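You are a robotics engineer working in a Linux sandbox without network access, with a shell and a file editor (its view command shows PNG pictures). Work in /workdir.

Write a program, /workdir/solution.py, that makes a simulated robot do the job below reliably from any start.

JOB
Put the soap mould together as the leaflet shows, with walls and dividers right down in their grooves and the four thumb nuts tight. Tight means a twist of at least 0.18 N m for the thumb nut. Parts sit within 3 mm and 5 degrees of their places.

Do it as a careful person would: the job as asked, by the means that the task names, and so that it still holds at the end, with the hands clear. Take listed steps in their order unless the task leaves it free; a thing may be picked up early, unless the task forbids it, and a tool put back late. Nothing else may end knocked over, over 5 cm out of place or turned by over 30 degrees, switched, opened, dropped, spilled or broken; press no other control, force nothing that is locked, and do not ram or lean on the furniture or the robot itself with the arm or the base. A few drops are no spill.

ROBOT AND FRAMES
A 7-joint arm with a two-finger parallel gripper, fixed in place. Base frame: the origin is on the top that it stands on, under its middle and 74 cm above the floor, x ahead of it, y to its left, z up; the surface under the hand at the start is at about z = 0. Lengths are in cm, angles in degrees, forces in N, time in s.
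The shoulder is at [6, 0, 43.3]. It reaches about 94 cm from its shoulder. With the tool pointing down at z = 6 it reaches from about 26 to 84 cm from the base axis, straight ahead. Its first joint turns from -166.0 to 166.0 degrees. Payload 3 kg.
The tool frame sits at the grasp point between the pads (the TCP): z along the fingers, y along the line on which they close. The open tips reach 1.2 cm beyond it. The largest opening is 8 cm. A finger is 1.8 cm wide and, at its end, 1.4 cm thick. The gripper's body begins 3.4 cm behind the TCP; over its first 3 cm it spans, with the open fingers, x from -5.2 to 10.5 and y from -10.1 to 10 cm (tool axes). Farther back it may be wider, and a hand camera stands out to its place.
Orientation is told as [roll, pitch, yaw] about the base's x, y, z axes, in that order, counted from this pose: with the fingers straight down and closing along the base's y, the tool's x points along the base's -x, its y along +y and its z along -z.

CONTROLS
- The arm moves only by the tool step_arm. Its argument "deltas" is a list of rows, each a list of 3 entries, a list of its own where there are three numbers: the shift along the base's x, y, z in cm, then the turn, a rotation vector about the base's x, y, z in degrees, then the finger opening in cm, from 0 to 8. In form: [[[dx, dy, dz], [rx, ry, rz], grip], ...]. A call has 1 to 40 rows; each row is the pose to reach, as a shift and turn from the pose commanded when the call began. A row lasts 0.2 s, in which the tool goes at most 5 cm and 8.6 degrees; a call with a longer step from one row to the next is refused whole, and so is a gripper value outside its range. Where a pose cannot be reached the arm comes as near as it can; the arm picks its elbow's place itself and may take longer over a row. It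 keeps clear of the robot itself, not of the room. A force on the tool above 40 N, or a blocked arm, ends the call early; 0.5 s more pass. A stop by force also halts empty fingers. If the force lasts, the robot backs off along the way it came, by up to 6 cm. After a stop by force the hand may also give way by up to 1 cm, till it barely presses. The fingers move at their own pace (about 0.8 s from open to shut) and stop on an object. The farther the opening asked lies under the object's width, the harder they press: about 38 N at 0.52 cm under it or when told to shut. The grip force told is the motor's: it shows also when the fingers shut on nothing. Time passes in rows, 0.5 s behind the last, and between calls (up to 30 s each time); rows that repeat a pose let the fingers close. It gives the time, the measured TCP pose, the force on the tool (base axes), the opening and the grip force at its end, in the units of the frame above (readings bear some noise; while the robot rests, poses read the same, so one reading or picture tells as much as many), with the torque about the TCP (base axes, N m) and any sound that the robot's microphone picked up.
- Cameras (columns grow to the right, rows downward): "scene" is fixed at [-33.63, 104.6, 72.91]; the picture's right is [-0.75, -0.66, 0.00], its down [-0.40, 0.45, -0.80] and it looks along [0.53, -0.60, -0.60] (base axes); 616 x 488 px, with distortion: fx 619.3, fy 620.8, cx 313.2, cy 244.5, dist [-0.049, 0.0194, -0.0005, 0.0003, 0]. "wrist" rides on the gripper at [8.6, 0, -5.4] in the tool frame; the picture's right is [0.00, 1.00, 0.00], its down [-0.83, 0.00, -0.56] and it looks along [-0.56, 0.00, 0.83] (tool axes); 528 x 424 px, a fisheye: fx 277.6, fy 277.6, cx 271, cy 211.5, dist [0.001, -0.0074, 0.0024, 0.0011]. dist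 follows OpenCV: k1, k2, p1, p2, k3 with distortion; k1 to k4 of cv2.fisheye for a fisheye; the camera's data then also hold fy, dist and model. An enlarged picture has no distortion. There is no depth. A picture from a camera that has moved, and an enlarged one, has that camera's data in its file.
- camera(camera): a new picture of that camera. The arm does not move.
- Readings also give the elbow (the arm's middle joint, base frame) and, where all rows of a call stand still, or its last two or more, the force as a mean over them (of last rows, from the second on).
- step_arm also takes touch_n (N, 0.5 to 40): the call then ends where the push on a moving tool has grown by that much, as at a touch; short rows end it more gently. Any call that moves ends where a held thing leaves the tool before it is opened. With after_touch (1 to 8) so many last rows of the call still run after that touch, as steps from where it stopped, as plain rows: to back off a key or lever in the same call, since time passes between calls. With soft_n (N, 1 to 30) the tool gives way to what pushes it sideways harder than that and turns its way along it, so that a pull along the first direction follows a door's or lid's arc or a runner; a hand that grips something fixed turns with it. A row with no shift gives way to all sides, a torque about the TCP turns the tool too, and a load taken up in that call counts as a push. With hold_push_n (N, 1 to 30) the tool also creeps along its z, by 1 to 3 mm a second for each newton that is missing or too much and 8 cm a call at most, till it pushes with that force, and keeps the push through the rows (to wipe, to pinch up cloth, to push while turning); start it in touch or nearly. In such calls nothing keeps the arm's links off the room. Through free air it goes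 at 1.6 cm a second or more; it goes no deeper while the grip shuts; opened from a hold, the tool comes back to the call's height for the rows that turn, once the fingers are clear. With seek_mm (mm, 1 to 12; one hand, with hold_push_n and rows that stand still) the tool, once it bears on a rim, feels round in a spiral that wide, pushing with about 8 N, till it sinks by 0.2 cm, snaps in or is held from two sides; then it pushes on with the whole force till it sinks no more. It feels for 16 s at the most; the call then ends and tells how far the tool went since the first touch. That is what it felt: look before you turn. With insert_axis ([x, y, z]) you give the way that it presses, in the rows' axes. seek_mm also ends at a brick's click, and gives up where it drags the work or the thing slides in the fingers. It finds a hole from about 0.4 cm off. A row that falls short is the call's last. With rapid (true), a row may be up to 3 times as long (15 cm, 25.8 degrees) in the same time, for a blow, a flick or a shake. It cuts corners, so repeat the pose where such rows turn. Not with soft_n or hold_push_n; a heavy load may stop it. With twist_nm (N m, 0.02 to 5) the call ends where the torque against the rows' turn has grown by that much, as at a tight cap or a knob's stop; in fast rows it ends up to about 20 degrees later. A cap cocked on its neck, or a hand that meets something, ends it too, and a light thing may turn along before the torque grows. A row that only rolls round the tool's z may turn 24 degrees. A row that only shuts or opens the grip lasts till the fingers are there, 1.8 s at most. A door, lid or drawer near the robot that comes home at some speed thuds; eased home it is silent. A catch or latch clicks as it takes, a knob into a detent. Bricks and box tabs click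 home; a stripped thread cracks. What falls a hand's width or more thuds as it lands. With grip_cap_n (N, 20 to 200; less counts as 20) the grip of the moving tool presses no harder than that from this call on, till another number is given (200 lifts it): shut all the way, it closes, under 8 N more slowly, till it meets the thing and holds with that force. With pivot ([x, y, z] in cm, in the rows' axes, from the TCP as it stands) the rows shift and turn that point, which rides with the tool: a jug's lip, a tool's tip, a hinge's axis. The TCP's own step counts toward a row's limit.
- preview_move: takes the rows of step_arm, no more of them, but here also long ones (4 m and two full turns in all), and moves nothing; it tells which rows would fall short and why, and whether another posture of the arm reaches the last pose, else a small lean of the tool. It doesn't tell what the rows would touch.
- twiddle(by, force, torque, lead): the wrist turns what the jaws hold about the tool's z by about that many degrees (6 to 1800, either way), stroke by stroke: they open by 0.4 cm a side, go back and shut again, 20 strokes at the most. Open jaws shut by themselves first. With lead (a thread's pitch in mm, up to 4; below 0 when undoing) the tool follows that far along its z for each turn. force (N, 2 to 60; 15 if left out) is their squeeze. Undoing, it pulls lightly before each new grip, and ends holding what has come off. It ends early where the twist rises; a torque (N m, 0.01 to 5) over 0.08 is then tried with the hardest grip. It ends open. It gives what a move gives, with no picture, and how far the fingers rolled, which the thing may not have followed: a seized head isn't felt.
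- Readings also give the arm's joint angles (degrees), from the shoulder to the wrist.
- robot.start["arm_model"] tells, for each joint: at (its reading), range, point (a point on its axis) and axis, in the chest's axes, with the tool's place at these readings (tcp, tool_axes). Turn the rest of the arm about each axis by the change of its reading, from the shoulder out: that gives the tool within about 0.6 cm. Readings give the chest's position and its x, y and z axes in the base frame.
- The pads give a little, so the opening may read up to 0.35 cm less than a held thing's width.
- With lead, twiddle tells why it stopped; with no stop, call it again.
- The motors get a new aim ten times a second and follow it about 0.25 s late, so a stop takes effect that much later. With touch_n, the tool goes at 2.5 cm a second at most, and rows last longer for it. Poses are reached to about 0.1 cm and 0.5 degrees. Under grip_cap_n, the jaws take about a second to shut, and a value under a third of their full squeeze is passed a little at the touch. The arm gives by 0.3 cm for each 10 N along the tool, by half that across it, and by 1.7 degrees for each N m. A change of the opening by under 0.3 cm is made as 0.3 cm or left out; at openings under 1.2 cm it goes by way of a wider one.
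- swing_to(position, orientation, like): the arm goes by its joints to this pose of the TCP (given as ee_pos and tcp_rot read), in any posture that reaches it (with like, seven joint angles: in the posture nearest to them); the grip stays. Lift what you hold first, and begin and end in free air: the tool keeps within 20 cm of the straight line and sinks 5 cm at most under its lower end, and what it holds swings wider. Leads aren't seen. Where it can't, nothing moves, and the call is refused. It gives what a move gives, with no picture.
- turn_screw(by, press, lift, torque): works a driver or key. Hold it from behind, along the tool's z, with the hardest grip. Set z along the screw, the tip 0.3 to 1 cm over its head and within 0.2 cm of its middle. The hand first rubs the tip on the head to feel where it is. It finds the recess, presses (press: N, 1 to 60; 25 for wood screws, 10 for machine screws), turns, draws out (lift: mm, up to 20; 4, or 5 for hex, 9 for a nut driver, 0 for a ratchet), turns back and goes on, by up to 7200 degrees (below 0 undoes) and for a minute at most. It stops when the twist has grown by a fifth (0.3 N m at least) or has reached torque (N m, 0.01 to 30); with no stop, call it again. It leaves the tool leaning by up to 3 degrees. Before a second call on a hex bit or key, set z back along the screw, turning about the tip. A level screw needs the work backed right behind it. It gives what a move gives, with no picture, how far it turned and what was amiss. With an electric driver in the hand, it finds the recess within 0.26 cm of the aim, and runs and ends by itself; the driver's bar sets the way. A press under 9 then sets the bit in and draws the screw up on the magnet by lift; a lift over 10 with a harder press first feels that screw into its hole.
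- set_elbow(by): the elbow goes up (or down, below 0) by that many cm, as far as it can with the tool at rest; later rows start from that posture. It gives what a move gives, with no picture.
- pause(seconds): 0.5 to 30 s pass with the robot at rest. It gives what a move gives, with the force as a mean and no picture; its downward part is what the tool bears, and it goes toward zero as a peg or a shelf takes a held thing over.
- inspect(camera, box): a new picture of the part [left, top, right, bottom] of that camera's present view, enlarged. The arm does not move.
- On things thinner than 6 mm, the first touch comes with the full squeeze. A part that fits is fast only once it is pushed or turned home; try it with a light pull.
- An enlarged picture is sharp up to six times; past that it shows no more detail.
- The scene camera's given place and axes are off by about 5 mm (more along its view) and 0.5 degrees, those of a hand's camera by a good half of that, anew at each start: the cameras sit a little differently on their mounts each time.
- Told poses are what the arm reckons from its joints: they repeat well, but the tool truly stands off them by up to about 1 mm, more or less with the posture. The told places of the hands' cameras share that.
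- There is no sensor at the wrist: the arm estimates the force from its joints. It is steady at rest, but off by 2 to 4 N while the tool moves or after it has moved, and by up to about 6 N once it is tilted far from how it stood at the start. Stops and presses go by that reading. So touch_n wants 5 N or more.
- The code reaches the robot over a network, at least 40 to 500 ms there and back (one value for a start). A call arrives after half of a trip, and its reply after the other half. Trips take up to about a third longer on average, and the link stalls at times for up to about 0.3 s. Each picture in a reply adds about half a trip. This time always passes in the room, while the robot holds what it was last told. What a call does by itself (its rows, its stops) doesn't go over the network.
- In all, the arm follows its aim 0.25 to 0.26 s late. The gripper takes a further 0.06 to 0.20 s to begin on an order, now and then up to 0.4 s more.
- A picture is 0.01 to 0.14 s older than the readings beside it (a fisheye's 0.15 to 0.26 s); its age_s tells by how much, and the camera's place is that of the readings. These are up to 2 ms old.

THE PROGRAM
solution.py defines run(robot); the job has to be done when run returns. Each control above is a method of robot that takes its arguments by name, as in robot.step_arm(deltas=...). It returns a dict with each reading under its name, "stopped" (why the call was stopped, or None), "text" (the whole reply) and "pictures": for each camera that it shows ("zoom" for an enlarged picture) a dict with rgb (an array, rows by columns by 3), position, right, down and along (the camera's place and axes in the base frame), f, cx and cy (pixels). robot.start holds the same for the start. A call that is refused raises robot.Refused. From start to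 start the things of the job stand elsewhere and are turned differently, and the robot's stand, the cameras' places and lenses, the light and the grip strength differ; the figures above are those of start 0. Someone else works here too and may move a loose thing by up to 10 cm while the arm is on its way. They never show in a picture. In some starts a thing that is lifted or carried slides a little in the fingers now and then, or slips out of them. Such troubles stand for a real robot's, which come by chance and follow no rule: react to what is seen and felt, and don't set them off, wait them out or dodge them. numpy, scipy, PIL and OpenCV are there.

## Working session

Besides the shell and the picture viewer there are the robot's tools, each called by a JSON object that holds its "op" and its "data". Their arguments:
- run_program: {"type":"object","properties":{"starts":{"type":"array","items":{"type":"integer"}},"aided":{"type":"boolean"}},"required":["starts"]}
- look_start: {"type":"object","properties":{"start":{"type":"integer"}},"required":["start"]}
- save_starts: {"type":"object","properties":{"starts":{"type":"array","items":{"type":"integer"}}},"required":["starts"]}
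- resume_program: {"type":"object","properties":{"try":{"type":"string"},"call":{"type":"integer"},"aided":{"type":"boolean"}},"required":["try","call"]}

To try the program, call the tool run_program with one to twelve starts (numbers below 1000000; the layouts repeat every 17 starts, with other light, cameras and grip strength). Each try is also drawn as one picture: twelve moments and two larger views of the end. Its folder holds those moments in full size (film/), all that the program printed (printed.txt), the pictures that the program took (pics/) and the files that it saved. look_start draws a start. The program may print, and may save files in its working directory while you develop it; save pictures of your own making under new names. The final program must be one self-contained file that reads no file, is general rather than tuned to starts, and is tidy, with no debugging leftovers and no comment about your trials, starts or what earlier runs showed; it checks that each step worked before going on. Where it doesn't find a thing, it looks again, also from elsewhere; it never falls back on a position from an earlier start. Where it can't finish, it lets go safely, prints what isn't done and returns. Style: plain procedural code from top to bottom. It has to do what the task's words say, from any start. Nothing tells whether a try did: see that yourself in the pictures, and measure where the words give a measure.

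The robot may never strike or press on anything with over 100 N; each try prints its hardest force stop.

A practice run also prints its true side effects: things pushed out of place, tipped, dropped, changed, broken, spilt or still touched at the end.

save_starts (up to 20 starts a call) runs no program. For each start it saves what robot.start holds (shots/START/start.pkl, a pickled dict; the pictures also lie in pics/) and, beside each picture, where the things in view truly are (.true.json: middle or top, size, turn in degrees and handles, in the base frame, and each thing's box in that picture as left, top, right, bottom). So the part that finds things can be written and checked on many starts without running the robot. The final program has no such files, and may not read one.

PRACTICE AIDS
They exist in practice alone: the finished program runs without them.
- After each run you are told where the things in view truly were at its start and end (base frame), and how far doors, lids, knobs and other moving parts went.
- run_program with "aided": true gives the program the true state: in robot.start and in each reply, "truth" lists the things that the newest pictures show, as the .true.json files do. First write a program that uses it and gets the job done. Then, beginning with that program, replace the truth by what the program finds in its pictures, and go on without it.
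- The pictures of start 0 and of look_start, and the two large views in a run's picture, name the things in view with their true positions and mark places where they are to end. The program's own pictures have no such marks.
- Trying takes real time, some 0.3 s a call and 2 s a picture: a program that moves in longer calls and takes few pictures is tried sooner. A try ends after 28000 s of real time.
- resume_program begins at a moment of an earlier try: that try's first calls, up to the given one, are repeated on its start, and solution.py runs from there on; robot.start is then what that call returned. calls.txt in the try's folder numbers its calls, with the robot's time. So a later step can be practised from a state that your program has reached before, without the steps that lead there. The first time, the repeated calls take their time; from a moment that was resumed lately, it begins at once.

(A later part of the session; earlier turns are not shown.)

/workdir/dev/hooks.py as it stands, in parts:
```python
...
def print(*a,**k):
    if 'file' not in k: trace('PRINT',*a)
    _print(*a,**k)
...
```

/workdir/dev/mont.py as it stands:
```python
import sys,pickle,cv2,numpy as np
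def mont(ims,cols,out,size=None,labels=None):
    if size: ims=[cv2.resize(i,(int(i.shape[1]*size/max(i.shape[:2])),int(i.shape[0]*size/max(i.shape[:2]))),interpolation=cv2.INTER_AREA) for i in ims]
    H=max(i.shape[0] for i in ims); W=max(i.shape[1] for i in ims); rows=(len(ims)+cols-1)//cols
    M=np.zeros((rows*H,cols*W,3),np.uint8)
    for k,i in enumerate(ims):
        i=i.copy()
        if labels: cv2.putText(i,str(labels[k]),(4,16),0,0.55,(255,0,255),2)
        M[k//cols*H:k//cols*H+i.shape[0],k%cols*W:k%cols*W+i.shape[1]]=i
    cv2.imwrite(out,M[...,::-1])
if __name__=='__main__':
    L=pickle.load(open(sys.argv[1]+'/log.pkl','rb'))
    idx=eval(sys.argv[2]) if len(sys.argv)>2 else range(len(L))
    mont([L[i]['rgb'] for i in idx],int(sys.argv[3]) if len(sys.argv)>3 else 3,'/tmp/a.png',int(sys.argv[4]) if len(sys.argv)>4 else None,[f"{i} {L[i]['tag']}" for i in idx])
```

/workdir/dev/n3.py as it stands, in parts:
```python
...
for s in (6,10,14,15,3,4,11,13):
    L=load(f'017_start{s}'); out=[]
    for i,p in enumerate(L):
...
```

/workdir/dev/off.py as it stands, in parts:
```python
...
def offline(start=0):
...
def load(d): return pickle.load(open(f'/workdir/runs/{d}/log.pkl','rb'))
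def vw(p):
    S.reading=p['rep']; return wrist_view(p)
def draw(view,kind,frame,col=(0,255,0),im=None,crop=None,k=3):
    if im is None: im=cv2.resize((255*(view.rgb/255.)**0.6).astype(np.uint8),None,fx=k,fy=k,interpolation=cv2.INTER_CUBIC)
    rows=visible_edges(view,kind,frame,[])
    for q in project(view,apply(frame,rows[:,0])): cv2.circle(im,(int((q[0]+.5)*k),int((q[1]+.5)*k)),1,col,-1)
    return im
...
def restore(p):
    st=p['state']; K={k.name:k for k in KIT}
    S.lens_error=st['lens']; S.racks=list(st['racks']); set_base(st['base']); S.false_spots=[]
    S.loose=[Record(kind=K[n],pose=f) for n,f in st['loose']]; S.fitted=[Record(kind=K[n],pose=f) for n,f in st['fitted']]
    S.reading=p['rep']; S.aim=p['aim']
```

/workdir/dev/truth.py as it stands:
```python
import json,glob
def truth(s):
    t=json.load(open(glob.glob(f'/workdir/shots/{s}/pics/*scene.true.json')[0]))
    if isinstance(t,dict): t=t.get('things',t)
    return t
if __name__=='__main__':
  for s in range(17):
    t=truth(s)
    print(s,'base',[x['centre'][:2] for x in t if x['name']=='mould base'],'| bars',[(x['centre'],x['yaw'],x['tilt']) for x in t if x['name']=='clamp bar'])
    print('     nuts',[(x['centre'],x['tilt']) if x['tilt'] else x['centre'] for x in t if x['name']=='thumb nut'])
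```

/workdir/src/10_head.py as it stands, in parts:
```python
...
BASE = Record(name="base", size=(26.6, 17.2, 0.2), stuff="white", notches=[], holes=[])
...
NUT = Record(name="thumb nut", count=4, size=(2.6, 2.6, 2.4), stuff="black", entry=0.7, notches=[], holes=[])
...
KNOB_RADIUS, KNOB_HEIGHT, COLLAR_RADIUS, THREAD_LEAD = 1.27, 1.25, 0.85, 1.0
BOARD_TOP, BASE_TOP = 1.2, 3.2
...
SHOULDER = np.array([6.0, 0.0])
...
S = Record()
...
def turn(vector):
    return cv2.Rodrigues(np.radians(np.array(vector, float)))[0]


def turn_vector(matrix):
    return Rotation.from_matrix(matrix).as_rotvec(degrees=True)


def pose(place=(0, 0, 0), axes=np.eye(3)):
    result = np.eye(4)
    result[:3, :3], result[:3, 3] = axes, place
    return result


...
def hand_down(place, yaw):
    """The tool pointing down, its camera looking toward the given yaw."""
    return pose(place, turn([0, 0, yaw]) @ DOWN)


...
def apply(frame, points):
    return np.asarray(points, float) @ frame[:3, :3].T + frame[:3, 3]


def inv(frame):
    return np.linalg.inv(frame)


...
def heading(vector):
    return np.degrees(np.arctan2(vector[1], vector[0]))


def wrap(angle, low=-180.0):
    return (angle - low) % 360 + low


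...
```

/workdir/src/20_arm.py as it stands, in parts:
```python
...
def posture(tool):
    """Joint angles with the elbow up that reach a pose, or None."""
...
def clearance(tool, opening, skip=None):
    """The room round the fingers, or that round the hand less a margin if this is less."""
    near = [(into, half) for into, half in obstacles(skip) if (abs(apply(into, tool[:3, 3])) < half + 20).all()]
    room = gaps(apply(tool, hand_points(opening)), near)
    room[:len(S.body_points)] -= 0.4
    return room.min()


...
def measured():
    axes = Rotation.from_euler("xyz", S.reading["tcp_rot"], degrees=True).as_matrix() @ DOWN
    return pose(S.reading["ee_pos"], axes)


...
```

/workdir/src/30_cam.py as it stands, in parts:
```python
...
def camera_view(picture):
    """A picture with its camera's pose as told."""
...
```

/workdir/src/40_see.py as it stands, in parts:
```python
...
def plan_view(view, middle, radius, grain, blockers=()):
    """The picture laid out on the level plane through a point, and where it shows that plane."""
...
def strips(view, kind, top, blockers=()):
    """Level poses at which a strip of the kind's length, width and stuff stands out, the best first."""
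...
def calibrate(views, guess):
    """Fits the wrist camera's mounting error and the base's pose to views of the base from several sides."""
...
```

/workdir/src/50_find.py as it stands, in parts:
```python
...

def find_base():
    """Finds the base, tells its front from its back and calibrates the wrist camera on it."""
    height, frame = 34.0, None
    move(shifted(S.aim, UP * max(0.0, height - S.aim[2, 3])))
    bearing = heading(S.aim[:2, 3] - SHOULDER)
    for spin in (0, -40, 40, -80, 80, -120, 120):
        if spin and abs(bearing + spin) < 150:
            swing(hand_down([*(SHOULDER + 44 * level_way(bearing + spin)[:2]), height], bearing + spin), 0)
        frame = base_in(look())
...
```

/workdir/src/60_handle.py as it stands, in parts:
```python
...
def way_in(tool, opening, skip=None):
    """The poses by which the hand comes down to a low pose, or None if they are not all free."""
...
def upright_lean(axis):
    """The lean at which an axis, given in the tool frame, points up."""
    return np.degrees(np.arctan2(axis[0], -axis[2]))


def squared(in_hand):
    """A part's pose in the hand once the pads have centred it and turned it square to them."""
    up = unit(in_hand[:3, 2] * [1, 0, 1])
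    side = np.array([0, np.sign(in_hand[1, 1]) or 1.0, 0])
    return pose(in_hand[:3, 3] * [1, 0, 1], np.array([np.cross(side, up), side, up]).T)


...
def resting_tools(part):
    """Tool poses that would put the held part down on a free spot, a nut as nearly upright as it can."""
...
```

View /tmp/a.png

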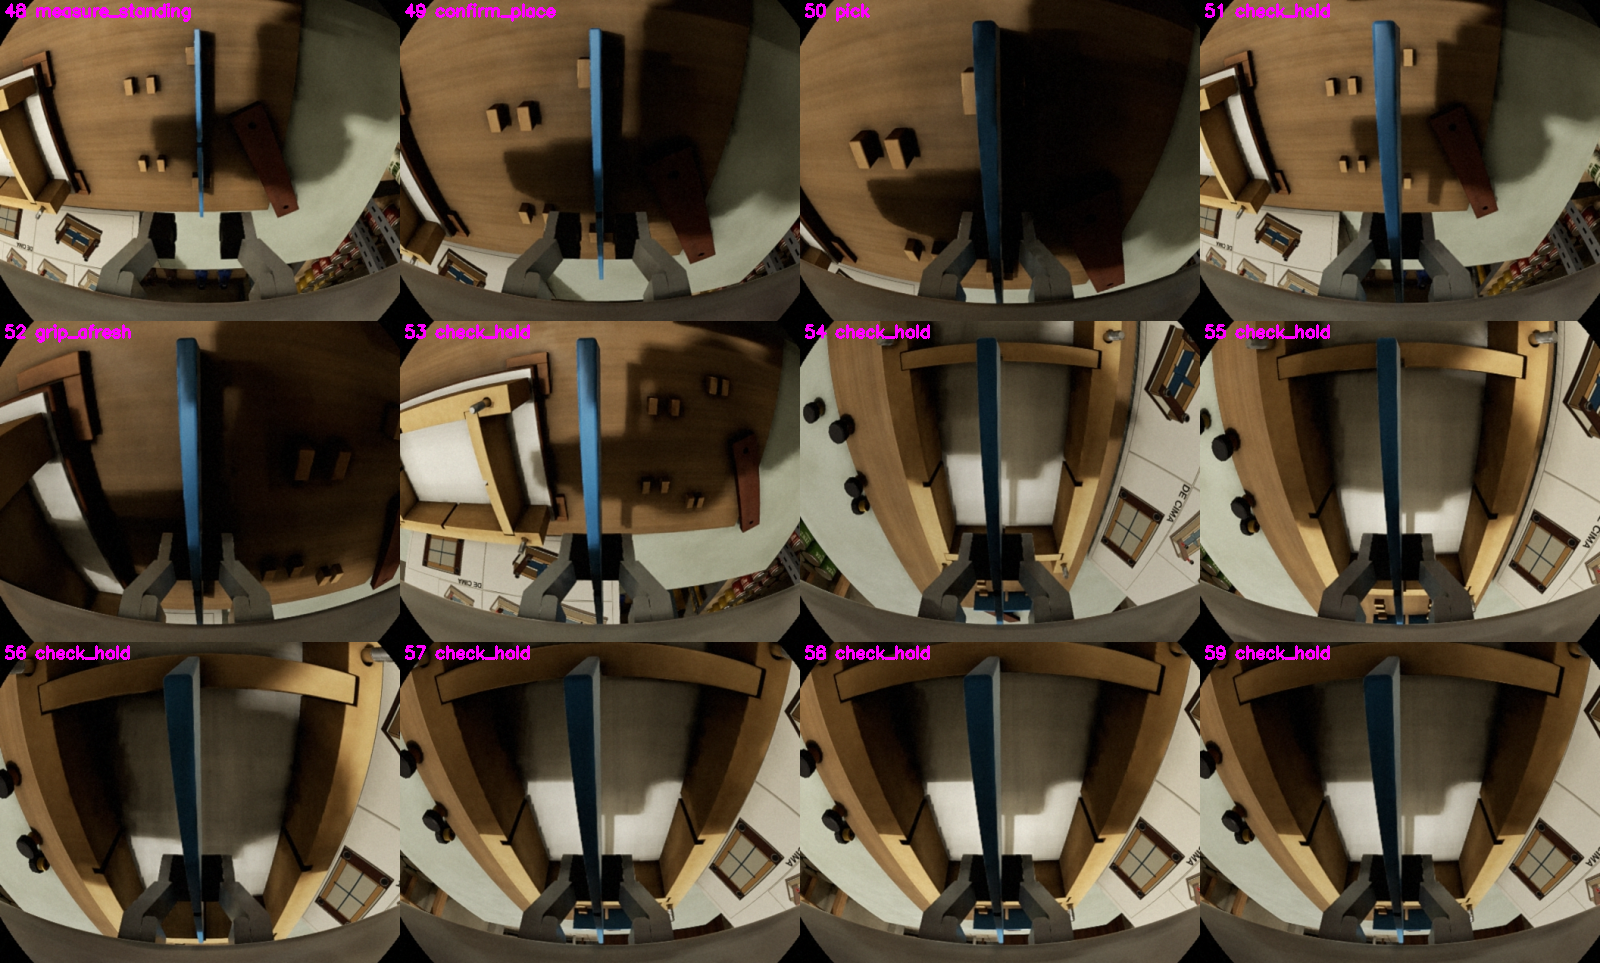

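```bash
cd /workdir && grep "real time" runs/016*/trace.txt runs/017*/trace.txt runs/018*/trace.txt; ls -ld --time-style=full-iso runs/01[678]* | cut -c30-; grep -v stock runs/018_start6/trace.txt | sed -n '63,84p'| cut -c1-130; cat > /tmp/m.py <<'E'
exec(open('dev/off.py').read())
offline(0)
L=load('018_start6')
print(L[-1]['state']['lens'][:3,3],turn_vector(L[-1]['state']['lens'][:3,:3]))
for i in (22,23,37,45,54,55,56,57):
    p=L[i]; restore(p); v=vw(p); n,ih=p['state']['held']; f=v.tool@ih
    T=[x for x in p['truth'] if x['name']==n and x['centre'][2]>4.5]
    print(i,n,'est',apply(f,[0,0,-2.2]),round(heading(f[:,0]),1),'true',[(x['centre'],x['yaw'],x['tilt']) for x in T],'tcp',v.tool[:3,3])
    if i in (23,56): print('   base',S.base[:3,3],round(heading(S.base[:,0]),2),[(q.pose[:2,3],round(heading(q.pose[:,0]),1)) for q in S.fitted],[(x['centre'],x['yaw']) for x in p['truth'] if 'wall' in x['name'] or 'base' in x['name']])
E
python3 /tmp/m.py
```

```text
runs/016_start1/trace.txt:728 #136 real time 1284 cpu 65
runs/017_start10/trace.txt:102 #29 real time 169 cpu 13
runs/017_start11/trace.txt:113 #28 real time 178 cpu 10
runs/017_start13/trace.txt:125 #28 real time 191 cpu 12
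runs/017_start14/trace.txt:123 #28 real time 192 cpu 12
runs/017_start15/trace.txt:99 #28 real time 162 cpu 9
runs/017_start3/trace.txt:108 #28 real time 176 cpu 11
runs/017_start4/trace.txt:104 #28 real time 171 cpu 11
runs/017_start6/trace.txt:114 #28 real time 174 cpu 10
runs/018_start1/trace.txt:2127 #280 real time 3711 cpu 145
runs/018_start14/trace.txt:1164 #114 real time 2526 cpu 105
runs/018_start6/trace.txt:636 #83 real time 1703 cpu 93
 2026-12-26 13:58:53.501390861 +0000 runs/016_start1
 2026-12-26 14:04:34.305375556 +0000 runs/017_start10
 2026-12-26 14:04:11.189376594 +0000 runs/017_start11
 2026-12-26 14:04:24.005376018 +0000 runs/017_start13
 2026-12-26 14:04:24.933375977 +0000 runs/017_start14
 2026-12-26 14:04:24.985375974 +0000 runs/017_start15
 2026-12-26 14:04:06.049376825 +0000 runs/017_start3
 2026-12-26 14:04:39.281375332 +0000 runs/017_start4
 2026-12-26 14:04:41.901375215 +0000 runs/017_start6
 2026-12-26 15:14:40.625186655 +0000 runs/018_start1
 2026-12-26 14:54:20.885241432 +0000 runs/018_start14
 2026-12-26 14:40:29.121278785 +0000 runs/018_start6
384 #51 held [-0.19 -0.05 -1.2 ][-0.  -3.9  0. ] 0.76 True
405 #53 held [-0.02 -0.01  0.03][ 0.  -1.3 -0.1] 0.95 False
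410 #54 held [-0.05 -0.01  0.04][ 0.  -2.9 -0. ] 0.90 True
415 #55 held [-0.01 -0.01 -0.03][ 0.  -0.5 -0. ] 0.92 False
424 #56 held [ 0.31 -0.   -0.18][-0.  11.9 -0. ] 0.90 True
424 #56 tap 0 2.81
432 #57 held [-0.02  0.    0.01][ 0.  -0.7 -0. ] 0.96 False
432 #57 tap 1 4.40
440 #58 held [0.01 0.01 0.01][-0.   0.5 -0. ] 0.88 False
440 #58 tap 2 4.49
447 #59 held [ 0.    0.   -0.02][-0.   0.3 -0. ] 0.95 False
447 #59 tap 3 4.43
457 #60 held [ 0.18 -0.05 -2.08][-0.  13.2 -0. ] 0.81 True
457 #60 tap 4 0.67
463 #61 held [-0.04 -0.01  0.2 ][-0.  -0.7 -0. ] 0.96 False
473 #62 held [-0.04 -0.05  0.19][-0.   8.3  0. ] 0.82 True
473 #62 tap 5 0.96
485 #63 held [ 0.04 -0.01  0.06][-0.   3.8  0. ] 0.66 True
485 #63 tap 6 1.17
495 #64 held [ 0.69  0.02 -1.53][-0.   6.6 -0. ] 0.65 True
495 #64 tap 7 0.48
507 #65 held [ 0.13  0.04 -1.19][-0.  13.4  0. ] 0.76 True
[0.52 0.52 0.27] [-0.41 -0.11  0.5 ]
22 side wall est [39.21 41.24 14.95] 179.5 true [([39.2, 41.3, 14.9], 180.0, 0), ([38.9, 27.7, 5.5], 0.0, 0)] tcp [40.36 41.34 15.47]
23 side wall est [39.13 41.22 13.05] 179.5 true [([39.2, 41.3, 13.0], 180.0, 0), ([38.9, 27.7, 5.5], 0.0, 0)] tcp [40.28 41.32 13.57]
   base [38.97 34.45  3.2 ] -0.56 [(array([38.8 , 27.68]), -0.9)] [([39.2, 41.3, 13.0], 180.0), ([14.0, 34.5, 3.5], -90.0), ([38.9, 27.7, 5.5], 0.0), ([64.0, 34.5, 3.5], 90.0), ([39.0, 34.5, 5.4], 0.0)]
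37 end wall est [48.52 34.24 11.12] 88.8 true [([48.6, 34.2, 11.1], 89.0, 0)] tcp [48.62 34.07 11.72]
45 end wall est [29.38 34.5  11.17] -91.4 true [([29.5, 34.5, 11.2], -91.0, 0), ([48.6, 34.3, 5.5], 89.0, 0)] tcp [29.47 34.35 11.67]
54 long divider est [38.82 34.39 14.53] -1.0 true [([38.8, 34.3, 14.5], -1.0, 0)] tcp [37.83 34.28 15.42]
55 long divider est [38.81 34.34 11.02] -0.9 true [([38.7, 34.3, 11.0], -1.0, 3)] tcp [37.8  34.26 11.91]
56 long divider est [38.79 34.4   8.11] -1.3 true [([38.6, 34.3, 8.0], -1.0, 13)] tcp [37.77 34.31  9.  ]
   base [39.01 34.49  3.2 ] -0.73 [(array([38.84, 27.66]), -0.8), (array([39.18, 41.37]), 179.1), (array([48.57, 34.22]), 88.3), (array([29.45, 34.61]), -91.5)] [([39.1, 41.3, 5.5], 180.0), ([29.4, 34.5, 5.5], -90.0), ([39.0, 27.6, 5.5], 0.0), ([48.7, 34.3, 5.5], 90.0), ([39.0, 34.5, 5.4], 0.0)]
57 long divider est [38.8  34.4   9.77] -1.0 true [([38.7, 34.3, 9.8], -1.0, 1)] tcp [37.74 34.31 10.59]
```

```bash
cd /workdir && cat > /tmp/m.py <<'E'
exec(open('dev/off.py').read())
offline(0)
L=load('018_start6')
for i in list(range(22,31))+list(range(53,62)):
    p=L[i]; restore(p); v=vw(p); n,ih=p['state']['held']; m=measured()
    print(i,'aim',p['aim'][:3,3],'meas-aim',m[:3,3]-p['aim'][:3,3],turn_vector(m[:3,:3]@p['aim'][:3,:3].T),'view-meas',v.tool[:3,3]-m[:3,3],turn_vector(v.tool[:3,:3]@m[:3,:3].T),'ih',ih[:3,3])
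E
python3 /tmp/m.py; grep -n "step_arm\|swing" runs/018_start6/calls.txt | sed -n '1,3p' | cut -c1-300; grep -m2 -A3 "touch_n" runs/018_start6/calls.txt | cut -c1-200
```

```text
22 aim [40.18 41.35 15.5 ] meas-aim [ 0.07 -0.02  0.04] [0.1  0.09 0.02] view-meas [ 0.11  0.01 -0.07] [-0.04  0.02  0.06] ih [-1.15  0.11 -1.67]
23 aim [40.18 41.35 13.62] meas-aim [ 0.04 -0.04 -0.01] [0.1  0.09 0.12] view-meas [ 0.06  0.01 -0.04] [-0.06  0.04 -0.05] ih [-1.15  0.11 -1.67]
24 aim [40.13 41.35 12.41] meas-aim [ 0.02 -0.    0.  ] [0.   0.09 0.33] view-meas [ 0.11  0.   -0.09] [ 0.01  0.07 -0.02] ih [-1.15  0.11 -1.67]
25 aim [40.13 41.35 12.38] meas-aim [ 0.01 -0.02  0.  ] [0.1  0.09 0.33] view-meas [ 0.09 -0.01 -0.01] [-0.16 -0.14 -0.23] ih [-1.15  0.11 -1.67]
26 aim [40.05 41.35 12.  ] meas-aim [-0.04  0.03  0.  ] [-0.09  0.39 -0.17] view-meas [ 0.15 -0.01 -0.04] [-0.    0.03  0.  ] ih [-1.15  0.11 -1.67]
27 aim [40.13 41.27  7.31] meas-aim [-0.04  0.05  0.  ] [-0.1   0.09 -0.07] view-meas [ 0.08 -0.03 -0.07] [ 0.03  0.11 -0.14] ih [-1.15  0.11 -1.67]
28 aim [40.24 41.35 12.46] meas-aim [0.   0.05 0.  ] [ 0.11  0.36 -0.22] view-meas [ 0.11  0.02 -0.05] [-0.02  0.07 -0.03] ih [-1.11  0.11 -1.74]
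29 aim [40.16 41.35 13.6 ] meas-aim [-0.04 -0.08 -0.03] [ 0.1   0.06 -0.22] view-meas [ 0.15  0.04 -0.07] [-0.02  0.07 -0.04] ih [-1.11  0.11 -1.74]
30 aim [40.17 41.43 12.43] meas-aim [0.02 0.03 0.  ] [ 0.11  0.46 -0.14] view-meas [ 0.08 -0.06 -0.04] [-0.13 -0.38 -0.05] ih [-1.11  0.11 -1.74]
53 aim [20.   33.78 15.5 ] meas-aim [ 0.   -0.01 -0.01] [ 0.   0.1 -0. ] view-meas [ 0.01 -0.16 -0.06] [-0.02  0.   -0.05] ih [-0.96  0.12 -1.34]
54 aim [38.   34.29 15.5 ] meas-aim [ 0.04  0.   -0.05] [ 0.    0.18 -0.02] view-meas [-0.21 -0.01 -0.03] [ 0.   -0.1   0.08] ih [-0.96  0.12 -1.34]
55 aim [37.98 34.3  11.99] meas-aim [ 0.02 -0.02 -0.01] [-0.2  -0.03  0.18] view-meas [-0.2  -0.02 -0.07] [-0.05 -0.05 -0.03] ih [-0.91  0.1  -1.38]
56 aim [38.   34.33  9.03] meas-aim [-0.02  0.    0.  ] [-0.09  0.37 -0.08] view-meas [-0.21 -0.02 -0.03] [ 0.27 -0.46 -0.06] ih [-0.91  0.1  -1.38]
57 aim [37.95 34.33 10.62] meas-aim [-0.03 -0.01  0.  ] [0.01 0.56 0.17] view-meas [-0.18 -0.01 -0.03] [-0.13 -0.5  -0.01] ih [-1.24  0.1  -1.22]
58 aim [38.03 34.33 10.71] meas-aim [-0.    0.02  0.  ] [-0.01 -0.54  0.07] view-meas [-0.14 -0.   -0.11] [-0.01  0.73 -0.06] ih [-1.24  0.1  -1.22]
59 aim [37.95 34.41 10.65] meas-aim [ 0.02 -0.    0.  ] [0.   0.26 0.07] view-meas [-0.18 -0.01 -0.08] [-0.03 -0.03 -0.05] ih [-1.24  0.1  -1.22]
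60 aim [37.87 34.33  8.66] meas-aim [-0.    0.08  0.  ] [0.   0.36 0.17] view-meas [-0.16 -0.06 -0.05] [-0.03 -0.17 -0.15] ih [-1.24  0.1  -1.22]
61 aim [37.64 34.39 13.69] meas-aim [ 0.02  0.01 -0.02] [ 0.1  0.2 -0. ] view-meas [-0.18  0.03 -0.14] [-0.07  0.02 -0.15] ih [-1.14  0.05  0.86]
1:1 1.1 s step_arm
4:4 8.9 s swing_to
7:7 13.2 s swing_to
```

```bash
cd /workdir && cat > /tmp/m.py <<'E'
exec(open('dev/off.py').read())
for s in (0,1,2,3,6,10,14,1006,23,40,57):
    st=offline(s); m=inv(measured())@camera_view(st['pictures']['wrist']).told
    print(s,m[:3,3],turn_vector((inv(S.mount)@m)[:3,:3]),end=' | ')
print()
for d in ('018_start6','018_start1','018_start14','016_start1'):
    L=load(d); M=[]
    for p in L:
        if 'model' not in p: continue
        S.reading=p['rep']; m=inv(measured())@camera_view(p).told; M.append([*m[:3,3],*turn_vector((inv(S.mount)@m)[:3,:3]),heading(measured()[:,1])-90])
    M=np.array(M); print(d,np.median(M,0),M.std(0))
    if d=='018_start6': print(M[14:60:3])
E
python3 /tmp/m.py
```

```text
0 [ 8.65  0.03 -5.42] [ 0.   -0.07 -0.07] | 1 [ 8.6   0.06 -5.47] [ 0.1  -0.03 -0.  ] | 2 [ 8.66  0.05 -5.46] [-0.08  0.02  0.02] | 3 [ 8.64  0.05 -5.44] [-0.01  0.05  0.08] | 6 [ 8.79  0.   -5.35] [-0.05 -0.04  0.07] | 10 [ 8.62  0.04 -5.47] [-0.02  0.08  0.  ] | 14 [ 8.57  0.03 -5.46] [-0.05 -0.09 -0.05] | 1006 [ 8.55  0.   -5.47] [ 0.01 -0.06 -0.02] | 23 [ 8.58 -0.04 -5.47] [ 0.    0.01 -0.02] | 40 [ 8.66  0.04 -5.43] [-0.02  0.08 -0.01] | 57 [ 8.63  0.07 -5.43] [ 0.06 -0.02  0.04] | 
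018_start6 [ 8.74  0.01 -5.37 -0.02 -0.03  0.03 -0.91] [ 0.04  0.03  0.03  0.15  0.07  0.11 92.45]
[[   8.79    0.03   -5.38    0.     -0.06    0.01   -0.7 ]
 [   8.74    0.06   -5.34   -0.06   -0.08    0.17   89.6 ]
 [   8.73   -0.01   -5.34   -0.17   -0.03    0.12  -90.5 ]
 [   8.66   -0.01   -5.38   -0.04    0.02    0.07 -180.4 ]
 [   8.75    0.01   -5.39   -0.03    0.01    0.   -180.8 ]
 [   8.75   -0.04   -5.35   -0.06   -0.01    0.04 -180.8 ]
 [   8.76    0.05   -5.34   -0.     -0.09    0.01   89.5 ]
 [   8.74    0.02   -5.36   -0.01   -0.      0.05   89.5 ]
 [   8.74    0.04   -5.39    0.02   -0.06    0.03   88.7 ]
 [   8.74    0.04   -5.37   -0.02   -0.05    0.06   89.3 ]
 [   8.74    0.04   -5.35   -0.02    0.01    0.04   88.6 ]
 [   8.7     0.01   -5.38   -0.05   -0.15    0.07   89.4 ]
 [   8.74    0.01   -5.35   -0.05    0.01    0.01   90.  ]
 [   8.76   -0.     -5.37    0.02   -0.02    0.04   89.  ]
 [   8.85   -0.05   -5.31   -0.46    0.21    0.19   -1.19]
 [   8.8    -0.     -5.37   -0.03   -0.06    0.02   -1.  ]]
018_start1 [ 8.59 -0.01 -5.45  0.    0.09  0.02 -0.3 ] [  0.03   0.05   0.02   0.1    0.07   0.08 136.57]
018_start14 [ 8.58 -0.01 -5.46 -0.02 -0.02  0.01 -0.5 ] [ 0.04  0.05  0.03  0.11  0.09  0.09 93.83]
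016_start1 [ 8.61  0.02 -5.45  0.07  0.04 -0.01  0.1 ] [ 0.04  0.04  0.03  0.11  0.06  0.08 90.05]
```

```bash
cd /workdir && cat > /tmp/m.py <<'E'
exec(open('dev/off.py').read())
from truth import truth
offline(0)
for d in [f'017_start{s}' for s in (6,10,14,15,3,4,11,13)]+['018_start6','018_start1','018_start14']:
    L=load(d); sv=[p for p in L if p['tag'] in('find_base','_run','search')][:10]
    n=sum(p['tag']=='find_base' for p in sv); out=[]
    for sel in (sv[n-4:n],sv[:n],sv[:n+4]):
        restore(sv[n]); S.lens_error=pose(); views=[vw(p) for p in sel]
        f,q=calibrate(views,S.base)
        out.append(f"{f[:2,3]} y{wrap(heading(f[:,0]),-45)%90 if 0 else (heading(f[:,0])+45)%90-45:.2f} q{q:.2f} {S.lens_error[:3,3]}{turn_vector(S.lens_error[:3,:3])}")
    print(d[4:],'\n        '.join(out).replace('  ',' '))
E
python3 /tmp/m.py
```

```text
start6 [39.01 34.47] y-0.41 q1.00 [0.41 0.54 0.26][-0.38 0.09 0.45]
    [39.  34.48] y-0.07 q1.00 [0.32 0.52 0.26][-0.42 0.34 0.2 ]
    [39.  34.47] y-0.11 q1.00 [0.36 0.56 0.26][-0.35 0.28 0.2 ]
start10 [34.43 36.11] y-0.27 q1.00 [-0.08 0.1  0.36][ 0.28 -0.09 -0.31]
    [34.42 36.11] y0.07 q1.00 [-0.15 0.01 0.35][ 0.11 0.14 -0.56]
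    [34.42 36.11] y0.03 q1.00 [-0.13 0.07 0.33][ 0.2  0.09 -0.55]
start14 [34.56 35.97] y0.09 q1.00 [-0.04 0.2 -0.05][0.07 0.19 0.09]
    [34.56 35.97] y0.01 q1.00 [ 0.03 0.2 -0.05][0.08 0.06 0.12]
    [34.56 35.96] y-0.02 q1.00 [ 0.04 0.23 -0.05][0.14 0.03 0.16]
start15 [34.41 41.01] y0.57 q1.00 [-0.37 -0.26 0.25][ 0.01 0.62 -0.41]
    [34.4 41.02] y0.06 q1.00 [-0.24 -0.36 0.23][-0.2  0.25 -0.04]
    [34.39 41.01] y0.06 q0.99 [-0.2 -0.3  0.23][-0.1  0.21 -0.07]
start3 [34.41 36.15] y0.33 q1.00 [-0.09 -0.05 0.33][ 0.13 0.56 -0.08]
    [34.41 36.15] y0.22 q1.00 [-0.05 -0.07 0.32][ 0.08 0.47 -0.04]
    [34.41 36.14] y0.10 q1.00 [-0.04 -0.05 0.33][0.13 0.41 0.09]
start4 [34.49 36.02] y-0.07 q1.00 [ 0.18 0.24 -0.19][ 0.26 -0.02 0.16]
    [34.49 36.02] y-0.08 q1.00 [ 0.21 0.24 -0.19][ 0.25 -0.08 0.16]
    [34.5 36.02] y-0.02 q1.00 [ 0.18 0.21 -0.18][ 0.21 -0.01 0.13]
start11 [34.52 39. ] y-0.51 q0.73 [ 0.05 0.2 -0.01][-0.12 -0.63 0.4 ]
    [34.52 39.02] y-0.12 q0.70 [-0.05 0.16 -0.02][-0.2 -0.32 0.11]
    [34.51 39.06] y0.01 q0.67 [ 0.01 0.21 -0.02][-0.13 -0.36 -0.04]
start13 [34.57 36.1 ] y-0.20 q1.00 [ 0.17 0.53 -0.2 ][ 0.23 -0.09 0.26]
    [34.57 36.1 ] y0.05 q1.00 [ 0.12 0.54 -0.2 ][0.26 0.05 0.07]
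    [34.56 36.1 ] y0.14 q1.00 [ 0.17 0.6 -0.2 ][ 0.36 0.02 -0.02]
start6 [39.01 34.46] y-0.57 q1.00 [0.52 0.52 0.27][-0.4 -0.12 0.51]
    [39.  34.48] y-0.06 q1.00 [0.38 0.52 0.26][-0.41 0.28 0.15]
    [39.  34.46] y-0.10 q1.00 [0.41 0.56 0.25][-0.36 0.22 0.18]
start1 [34.42 31.05] y-0.12 q1.00 [-0.25 0.07 0.51][ 0.1 -0.41 -0.11]
    [34.42 31.06] y0.20 q1.00 [-0.3  0.03 0.5 ][ 0.01 -0.23 -0.35]
    [34.41 31.06] y0.08 q1.00 [-0.28 0.05 0.48][ 0.04 -0.31 -0.25]
start14 [34.56 35.96] y-0.68 q1.00 [ 0.15 0.15 -0.05][ 0.01 -0.35 0.66]
    [34.56 35.97] y-0.02 q1.00 [ 0.02 0.16 -0.05][0.02 0.08 0.15]
    [34.55 35.97] y-0.01 q1.00 [ 0.03 0.17 -0.06][0.04 0.07 0.14]
```

```bash
cd /workdir && cat > /tmp/m.py <<'E'
exec(open('dev/off.py').read())
offline(0)
L=load('017_start11'); restore(L[6]); ims=[]
for i in range(0,4):
    v=vw(L[i]); ims.append(draw(v,BASE,S.base,(255,0,0),k=1))
    print(i,[(round(s,2),f[:2,3],round(heading(f[:,0]))) for s,f in strips(v,BASE,BASE_TOP)])
mont(ims,2,'/tmp/a.png')
E
python3 /tmp/m.py
```

```text
0 [(0.84, array([34.23, 36.  ]), 88), (0.78, array([ 2.39, 41.12]), 88), (0.75, array([60.25, 35.69]), 172)]
1 [(0.8, array([35.41, 83.58]), 176), (0.77, array([ 47.46, 109.31]), 84), (0.7, array([ 27.97, 107.76]), 96)]
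2 [(1.0, array([35.1 , 35.65]), 88)]
3 [(0.82, array([35.82, 82.51]), 172), (0.71, array([56.54, 49.29]), 96), (0.71, array([34.9 , 35.97]), 88)]
```

View /tmp/a.png

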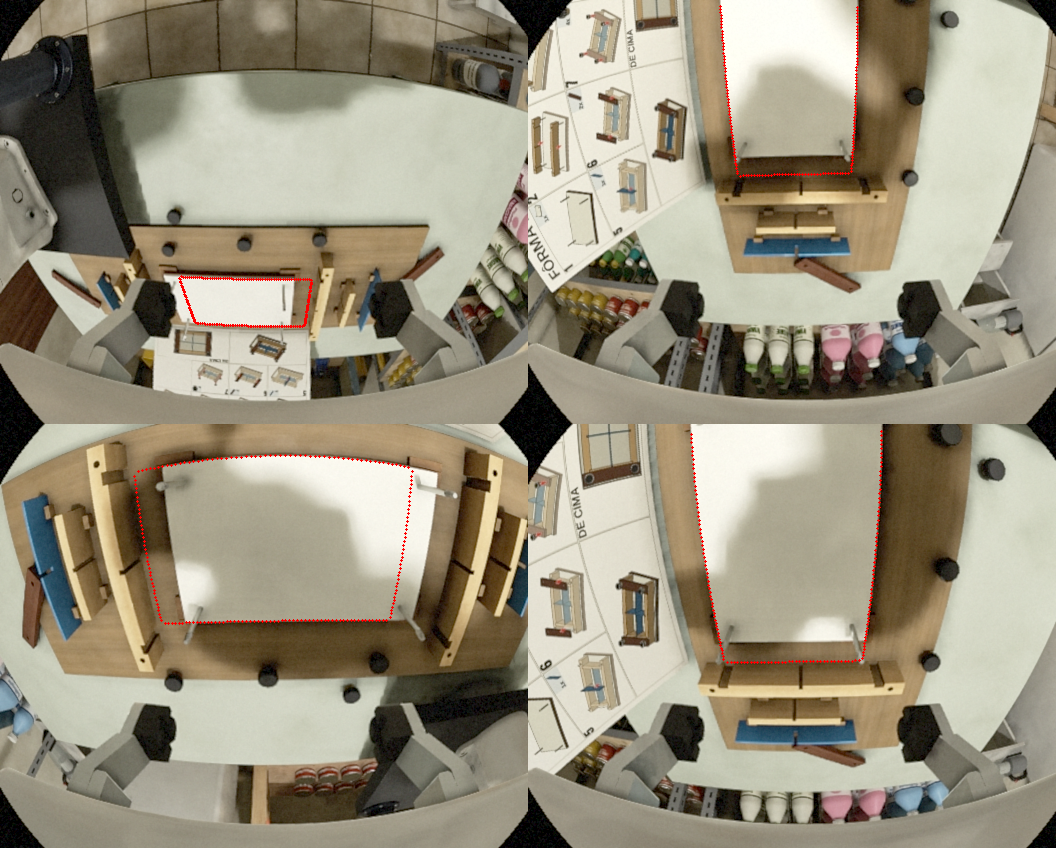

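```bash
cd /workdir && cat > /tmp/m.py <<'E'
exec(open('dev/off.py').read())
offline(0); ims=[];lab=[]
for d,idx in (('018_start1',(122,130,138,146,154,128,136)),('018_start14',(92,100,108,98,106))):
    L=load(d)
    for i in idx:
        p=L[i]; restore(p); v=vw(p); ims.append(p['rgb']); lab.append(f"{d[9:]}#{i} {v.pose[:3,3].round()}")
mont(ims,4,'/tmp/a.png',380,lab)
E
python3 /tmp/m.py
```

```text
(no output)
```

View /tmp/a.png

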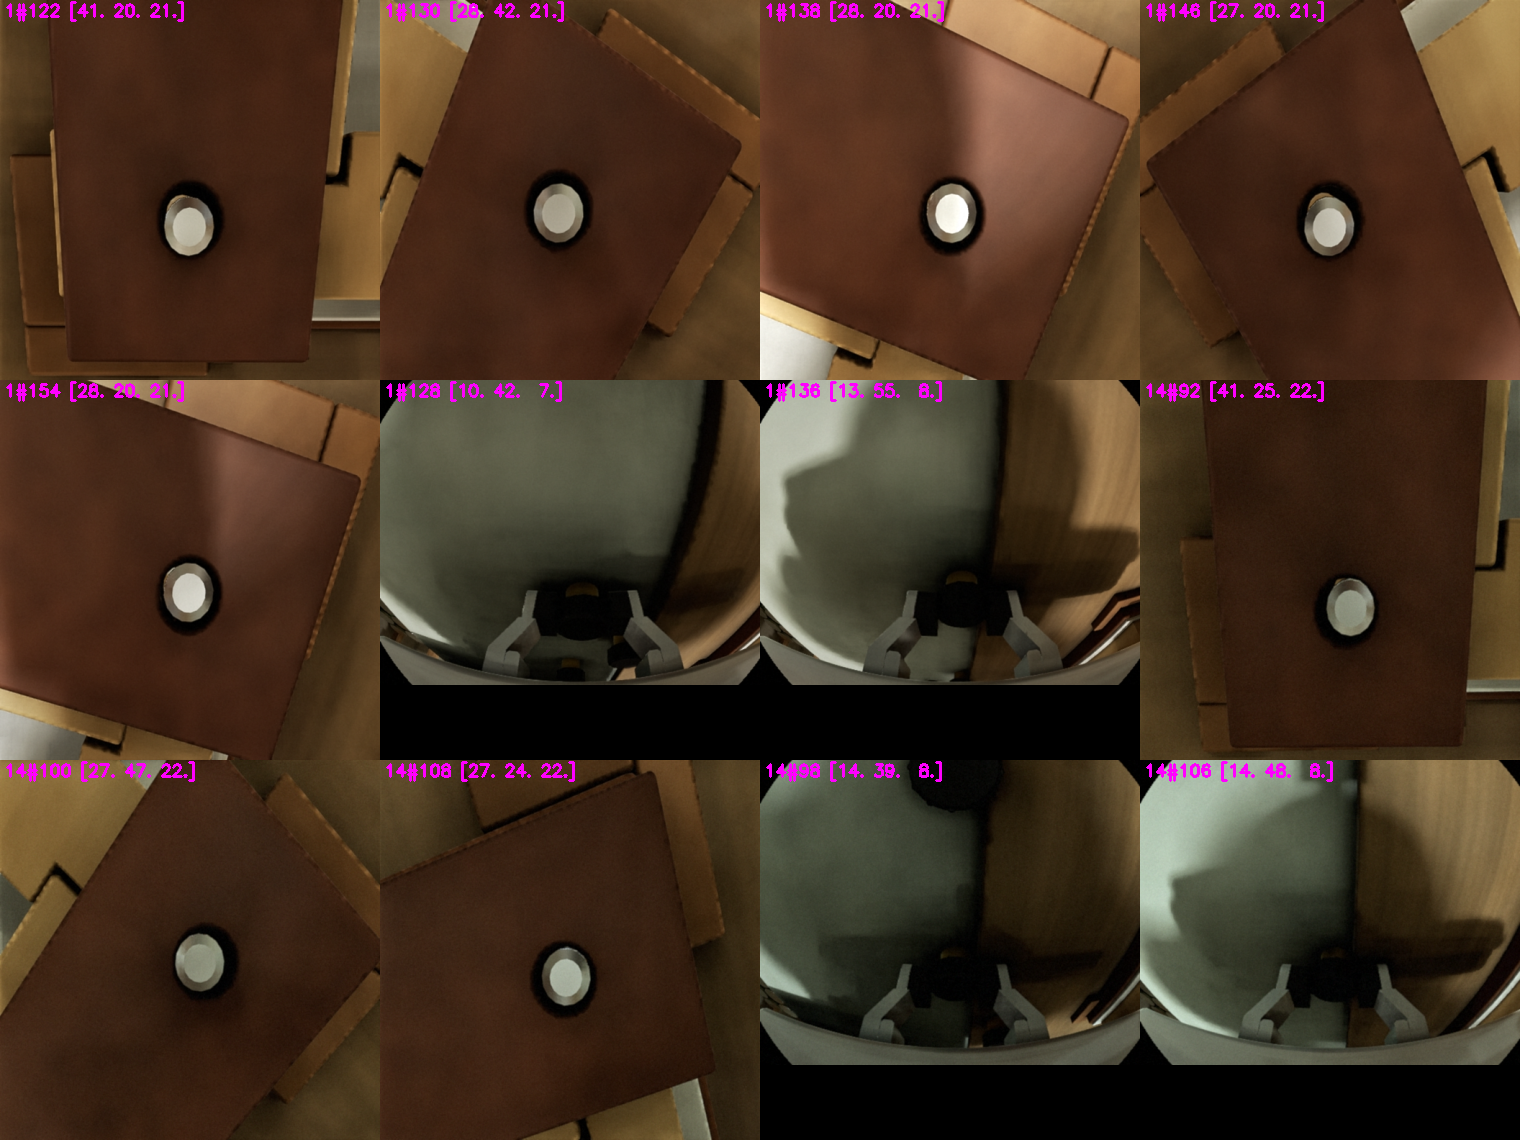

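```bash
cd /workdir && cat > /tmp/m.py <<'E'
exec(open('dev/off.py').read())
offline(0)
def stud_in(view,tip):
    flat, _, points = plan_view(view, tip, 1.2, 0.015)
    shade = np.log(flat[..., 2] + 10)
    bright = np.clip((shade - np.median(shade)) / 0.7, 0, 1).astype(np.float32)
    disc = cv2.getStructuringElement(cv2.MORPH_ELLIPSE, (41, 41)).astype(np.float32)
    cover = cv2.filter2D(bright, -1, disc / disc.sum())[35:-35,35:-35]
    best = cover > cover.max() - 0.03
    return points[35:-35,35:-35][best].mean(0), cover.max()
for d in ('018_start1','018_start14'):
    L=load(d)
    sv=[p for p in L if p['tag'] in('find_base','_run','search')][:9]
    restore(sv[-1]); S.lens_error=pose(); f,q=calibrate([vw(p) for p in sv],S.base); lens=S.lens_error
    for i,p in enumerate(L):
      if p['tag']=='stud_under' and 'model' not in p and i<200:
        restore(p); out=[]
        tips=[apply(S.base,[u*11.2,v*6.8,6.4]) for u in(-1,1) for v in(-1,1)]
        for le in (S.lens_error,lens):
            S.lens_error=le; v=vw(p); tip=min(tips,key=lambda t:np.linalg.norm(t-v.pose[:3,3]))
            c,q=stud_in(v,tip); out.append(f"{c[:2]} {q:.2f}")
        print(i,tip[:2],round(heading(v.tool[:,1])-90),out,[ (x['centre'][:2],x['yaw']) for x in p['truth'] or [] if x['name']=='mould base'])
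E
python3 /tmp/m.py
```

```text
122 [41.2  19.92] 0 ['[41.32 19.94] 0.98', '[41.3  19.92] 0.98'] [([34.5, 31.0], -90.0)]
130 [27.68 42.37] 29 ['[27.71 42.28] 0.97', '[27.71 42.25] 0.97'] [([34.5, 30.9], -90.0)]
138 [27.6  19.97] -250 ['[27.07 19.36] 1.00', '[27.09 19.36] 1.00'] [([34.5, 31.0], -90.0)]
146 [27.6  19.97] -30 ['[27.72 19.92] 0.99', '[27.69 19.91] 0.99'] [([34.5, 31.0], -90.0)]
154 [27.6  19.97] -255 ['[27.59 19.94] 0.96', '[27.62 19.93] 0.97'] [([34.5, 31.0], -90.0)]
162 [27.6  19.97] -255 ['[27.56 19.92] 0.97', '[27.59 19.91] 0.97'] [([34.5, 31.0], -90.0)]
170 [27.6  19.97] -255 ['[27.57 19.94] 0.95', '[27.6  19.93] 0.95'] [([34.5, 31.0], -90.0)]
178 [27.6  19.97] -255 ['[27.57 19.93] 0.96', '[27.6  19.92] 0.96'] [([34.5, 31.0], -90.0)]
186 [27.6  19.97] -255 ['[27.56 19.92] 0.96', '[27.59 19.91] 0.96'] [([34.5, 31.0], -90.0)]
194 [27.6  19.97] -255 ['[27.57 19.94] 0.96', '[27.6  19.93] 0.96'] [([34.5, 31.0], -90.0)]
92 [41.2  24.73] -1 ['[41.35 24.95] 1.00', '[41.35 24.85] 1.00'] [([34.5, 36.1], -90.0)]
100 [27.91 47.32] 41 ['[27.76 47.33] 0.98', '[27.84 47.25] 0.98'] [([34.5, 36.0], -90.0)]
108 [27.6  24.92] 72 ['[27.67 24.94] 0.98', '[27.77 24.91] 0.98'] [([34.5, 36.1], -90.0)]
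```

```bash
cd /workdir && cat > /tmp/m.py <<'E'
exec(open('dev/off.py').read())
offline(1)
print(S.model['range'])
b=heading(np.array([27.7,19.9])-SHOULDER)
for z in (10,12,14,15.5,17,20,25):
    print(z,[ (None if (j:=posture(hand_down([27.7,19.9,z],b+d))) is None else j.round().tolist()) for d in (160,-70)])
for r in (24,25,26,27,28,29,30,32):
    print(r,[z for z in (2,5,8,10,12,14,16,18,20,25,30,35) if posture(hand_down([6+r*.7071,r*.7071,z],45)) is not None])
L=load('018_start14'); p=L[114]; restore(p)
S.held=Record(kind=NUT,in_hand=None); S.opening=0
nut=Record(kind=NUT,pose=pose([9.5,52.65,0],turn([0,180,0]))); S.loose=S.loose[:-1]
tool=p['aim']; print(tool, posture(tool), p['rep']['joint angles'])
ih=inv(tool)@nut.pose; knob=apply(ih,[0,0,-KNOB_HEIGHT/2])*[1,0,1]; nut.in_hand=pose(knob,squared(ih)[:3,:3])@pose([0,0,KNOB_HEIGHT/2]); S.held=nut
print(nut.in_hand,upright_lean(nut.in_hand[:3,2]))
S.aim=way_in(tool,3.6)[0]; print(posture(S.aim))
for t in resting_tools(nut):
    w=clearance(t,3.6)>0.02 and way_in(t,3.6)
    if w: print(w[0],posture(w[0])); break
E
python3 /tmp/m.py
```

```text
[[-164.0, 164.0], [-99.0, 99.0], [-164.0, 164.0], [6.0, 174.0], [-164.0, 164.0], [-33.0, 179.0], [-209.0, 119.0]]
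10 [[43.0, 21.0, -0.0, 169.0, 0.0, -10.0, -160.0], [43.0, 21.0, -0.0, 169.0, 0.0, -10.0, 70.0]]
12 [[43.0, 15.0, -0.0, 171.0, 0.0, -5.0, -160.0], [43.0, 15.0, -0.0, 171.0, 0.0, -5.0, 70.0]]
14 [[43.0, 9.0, -0.0, 172.0, -0.0, -1.0, -160.0], [43.0, 9.0, -0.0, 172.0, 0.0, -1.0, 70.0]]
15.5 [[43.0, 4.0, -0.0, 173.0, -0.0, 3.0, -160.0], [43.0, 4.0, -0.0, 173.0, -0.0, 3.0, 70.0]]
17 [None, None]
20 [None, None]
25 [None, None]
24 [5]
25 [2, 5]
26 [2, 5, 8]
27 [2, 5, 8, 10, 35]
28 [2, 5, 8, 10, 12, 35]
29 [2, 5, 8, 10, 12, 14, 35]
30 [2, 5, 8, 10, 12, 14, 16, 30, 35]
32 [2, 5, 8, 10, 12, 14, 16, 18, 20, 25, 30, 35]
[[-0.01 -1.   -0.01  9.5 ]
 [-0.64  0.01 -0.77 52.65]
 [ 0.77  0.   -0.64  1.68]
 [ 0.    0.    0.    1.  ]] [87.31 69.7  -0.57 71.62 -1.26 88.66 -1.72] [85.7, 69.8, 1.6, 71.4, -3.2, 88.9, -0.8]
[[ 0.64  0.   -0.77 -1.29]
 [ 0.    1.    0.    0.  ]
 [ 0.77  0.    0.64  1.07]
 [ 0.    0.    0.    1.  ]] -130.0
[87.33 54.88 -0.47 76.51 -1.4  98.58 -1.87]
[[-0.87  0.01  0.5  16.97]
 [ 0.01  1.   -0.01 47.27]
 [-0.5   0.   -0.87 15.5 ]
 [ 0.    0.    0.    1.  ]] [132.    32.95 -46.69 139.62 -20.96  18.1  111.  ]
```

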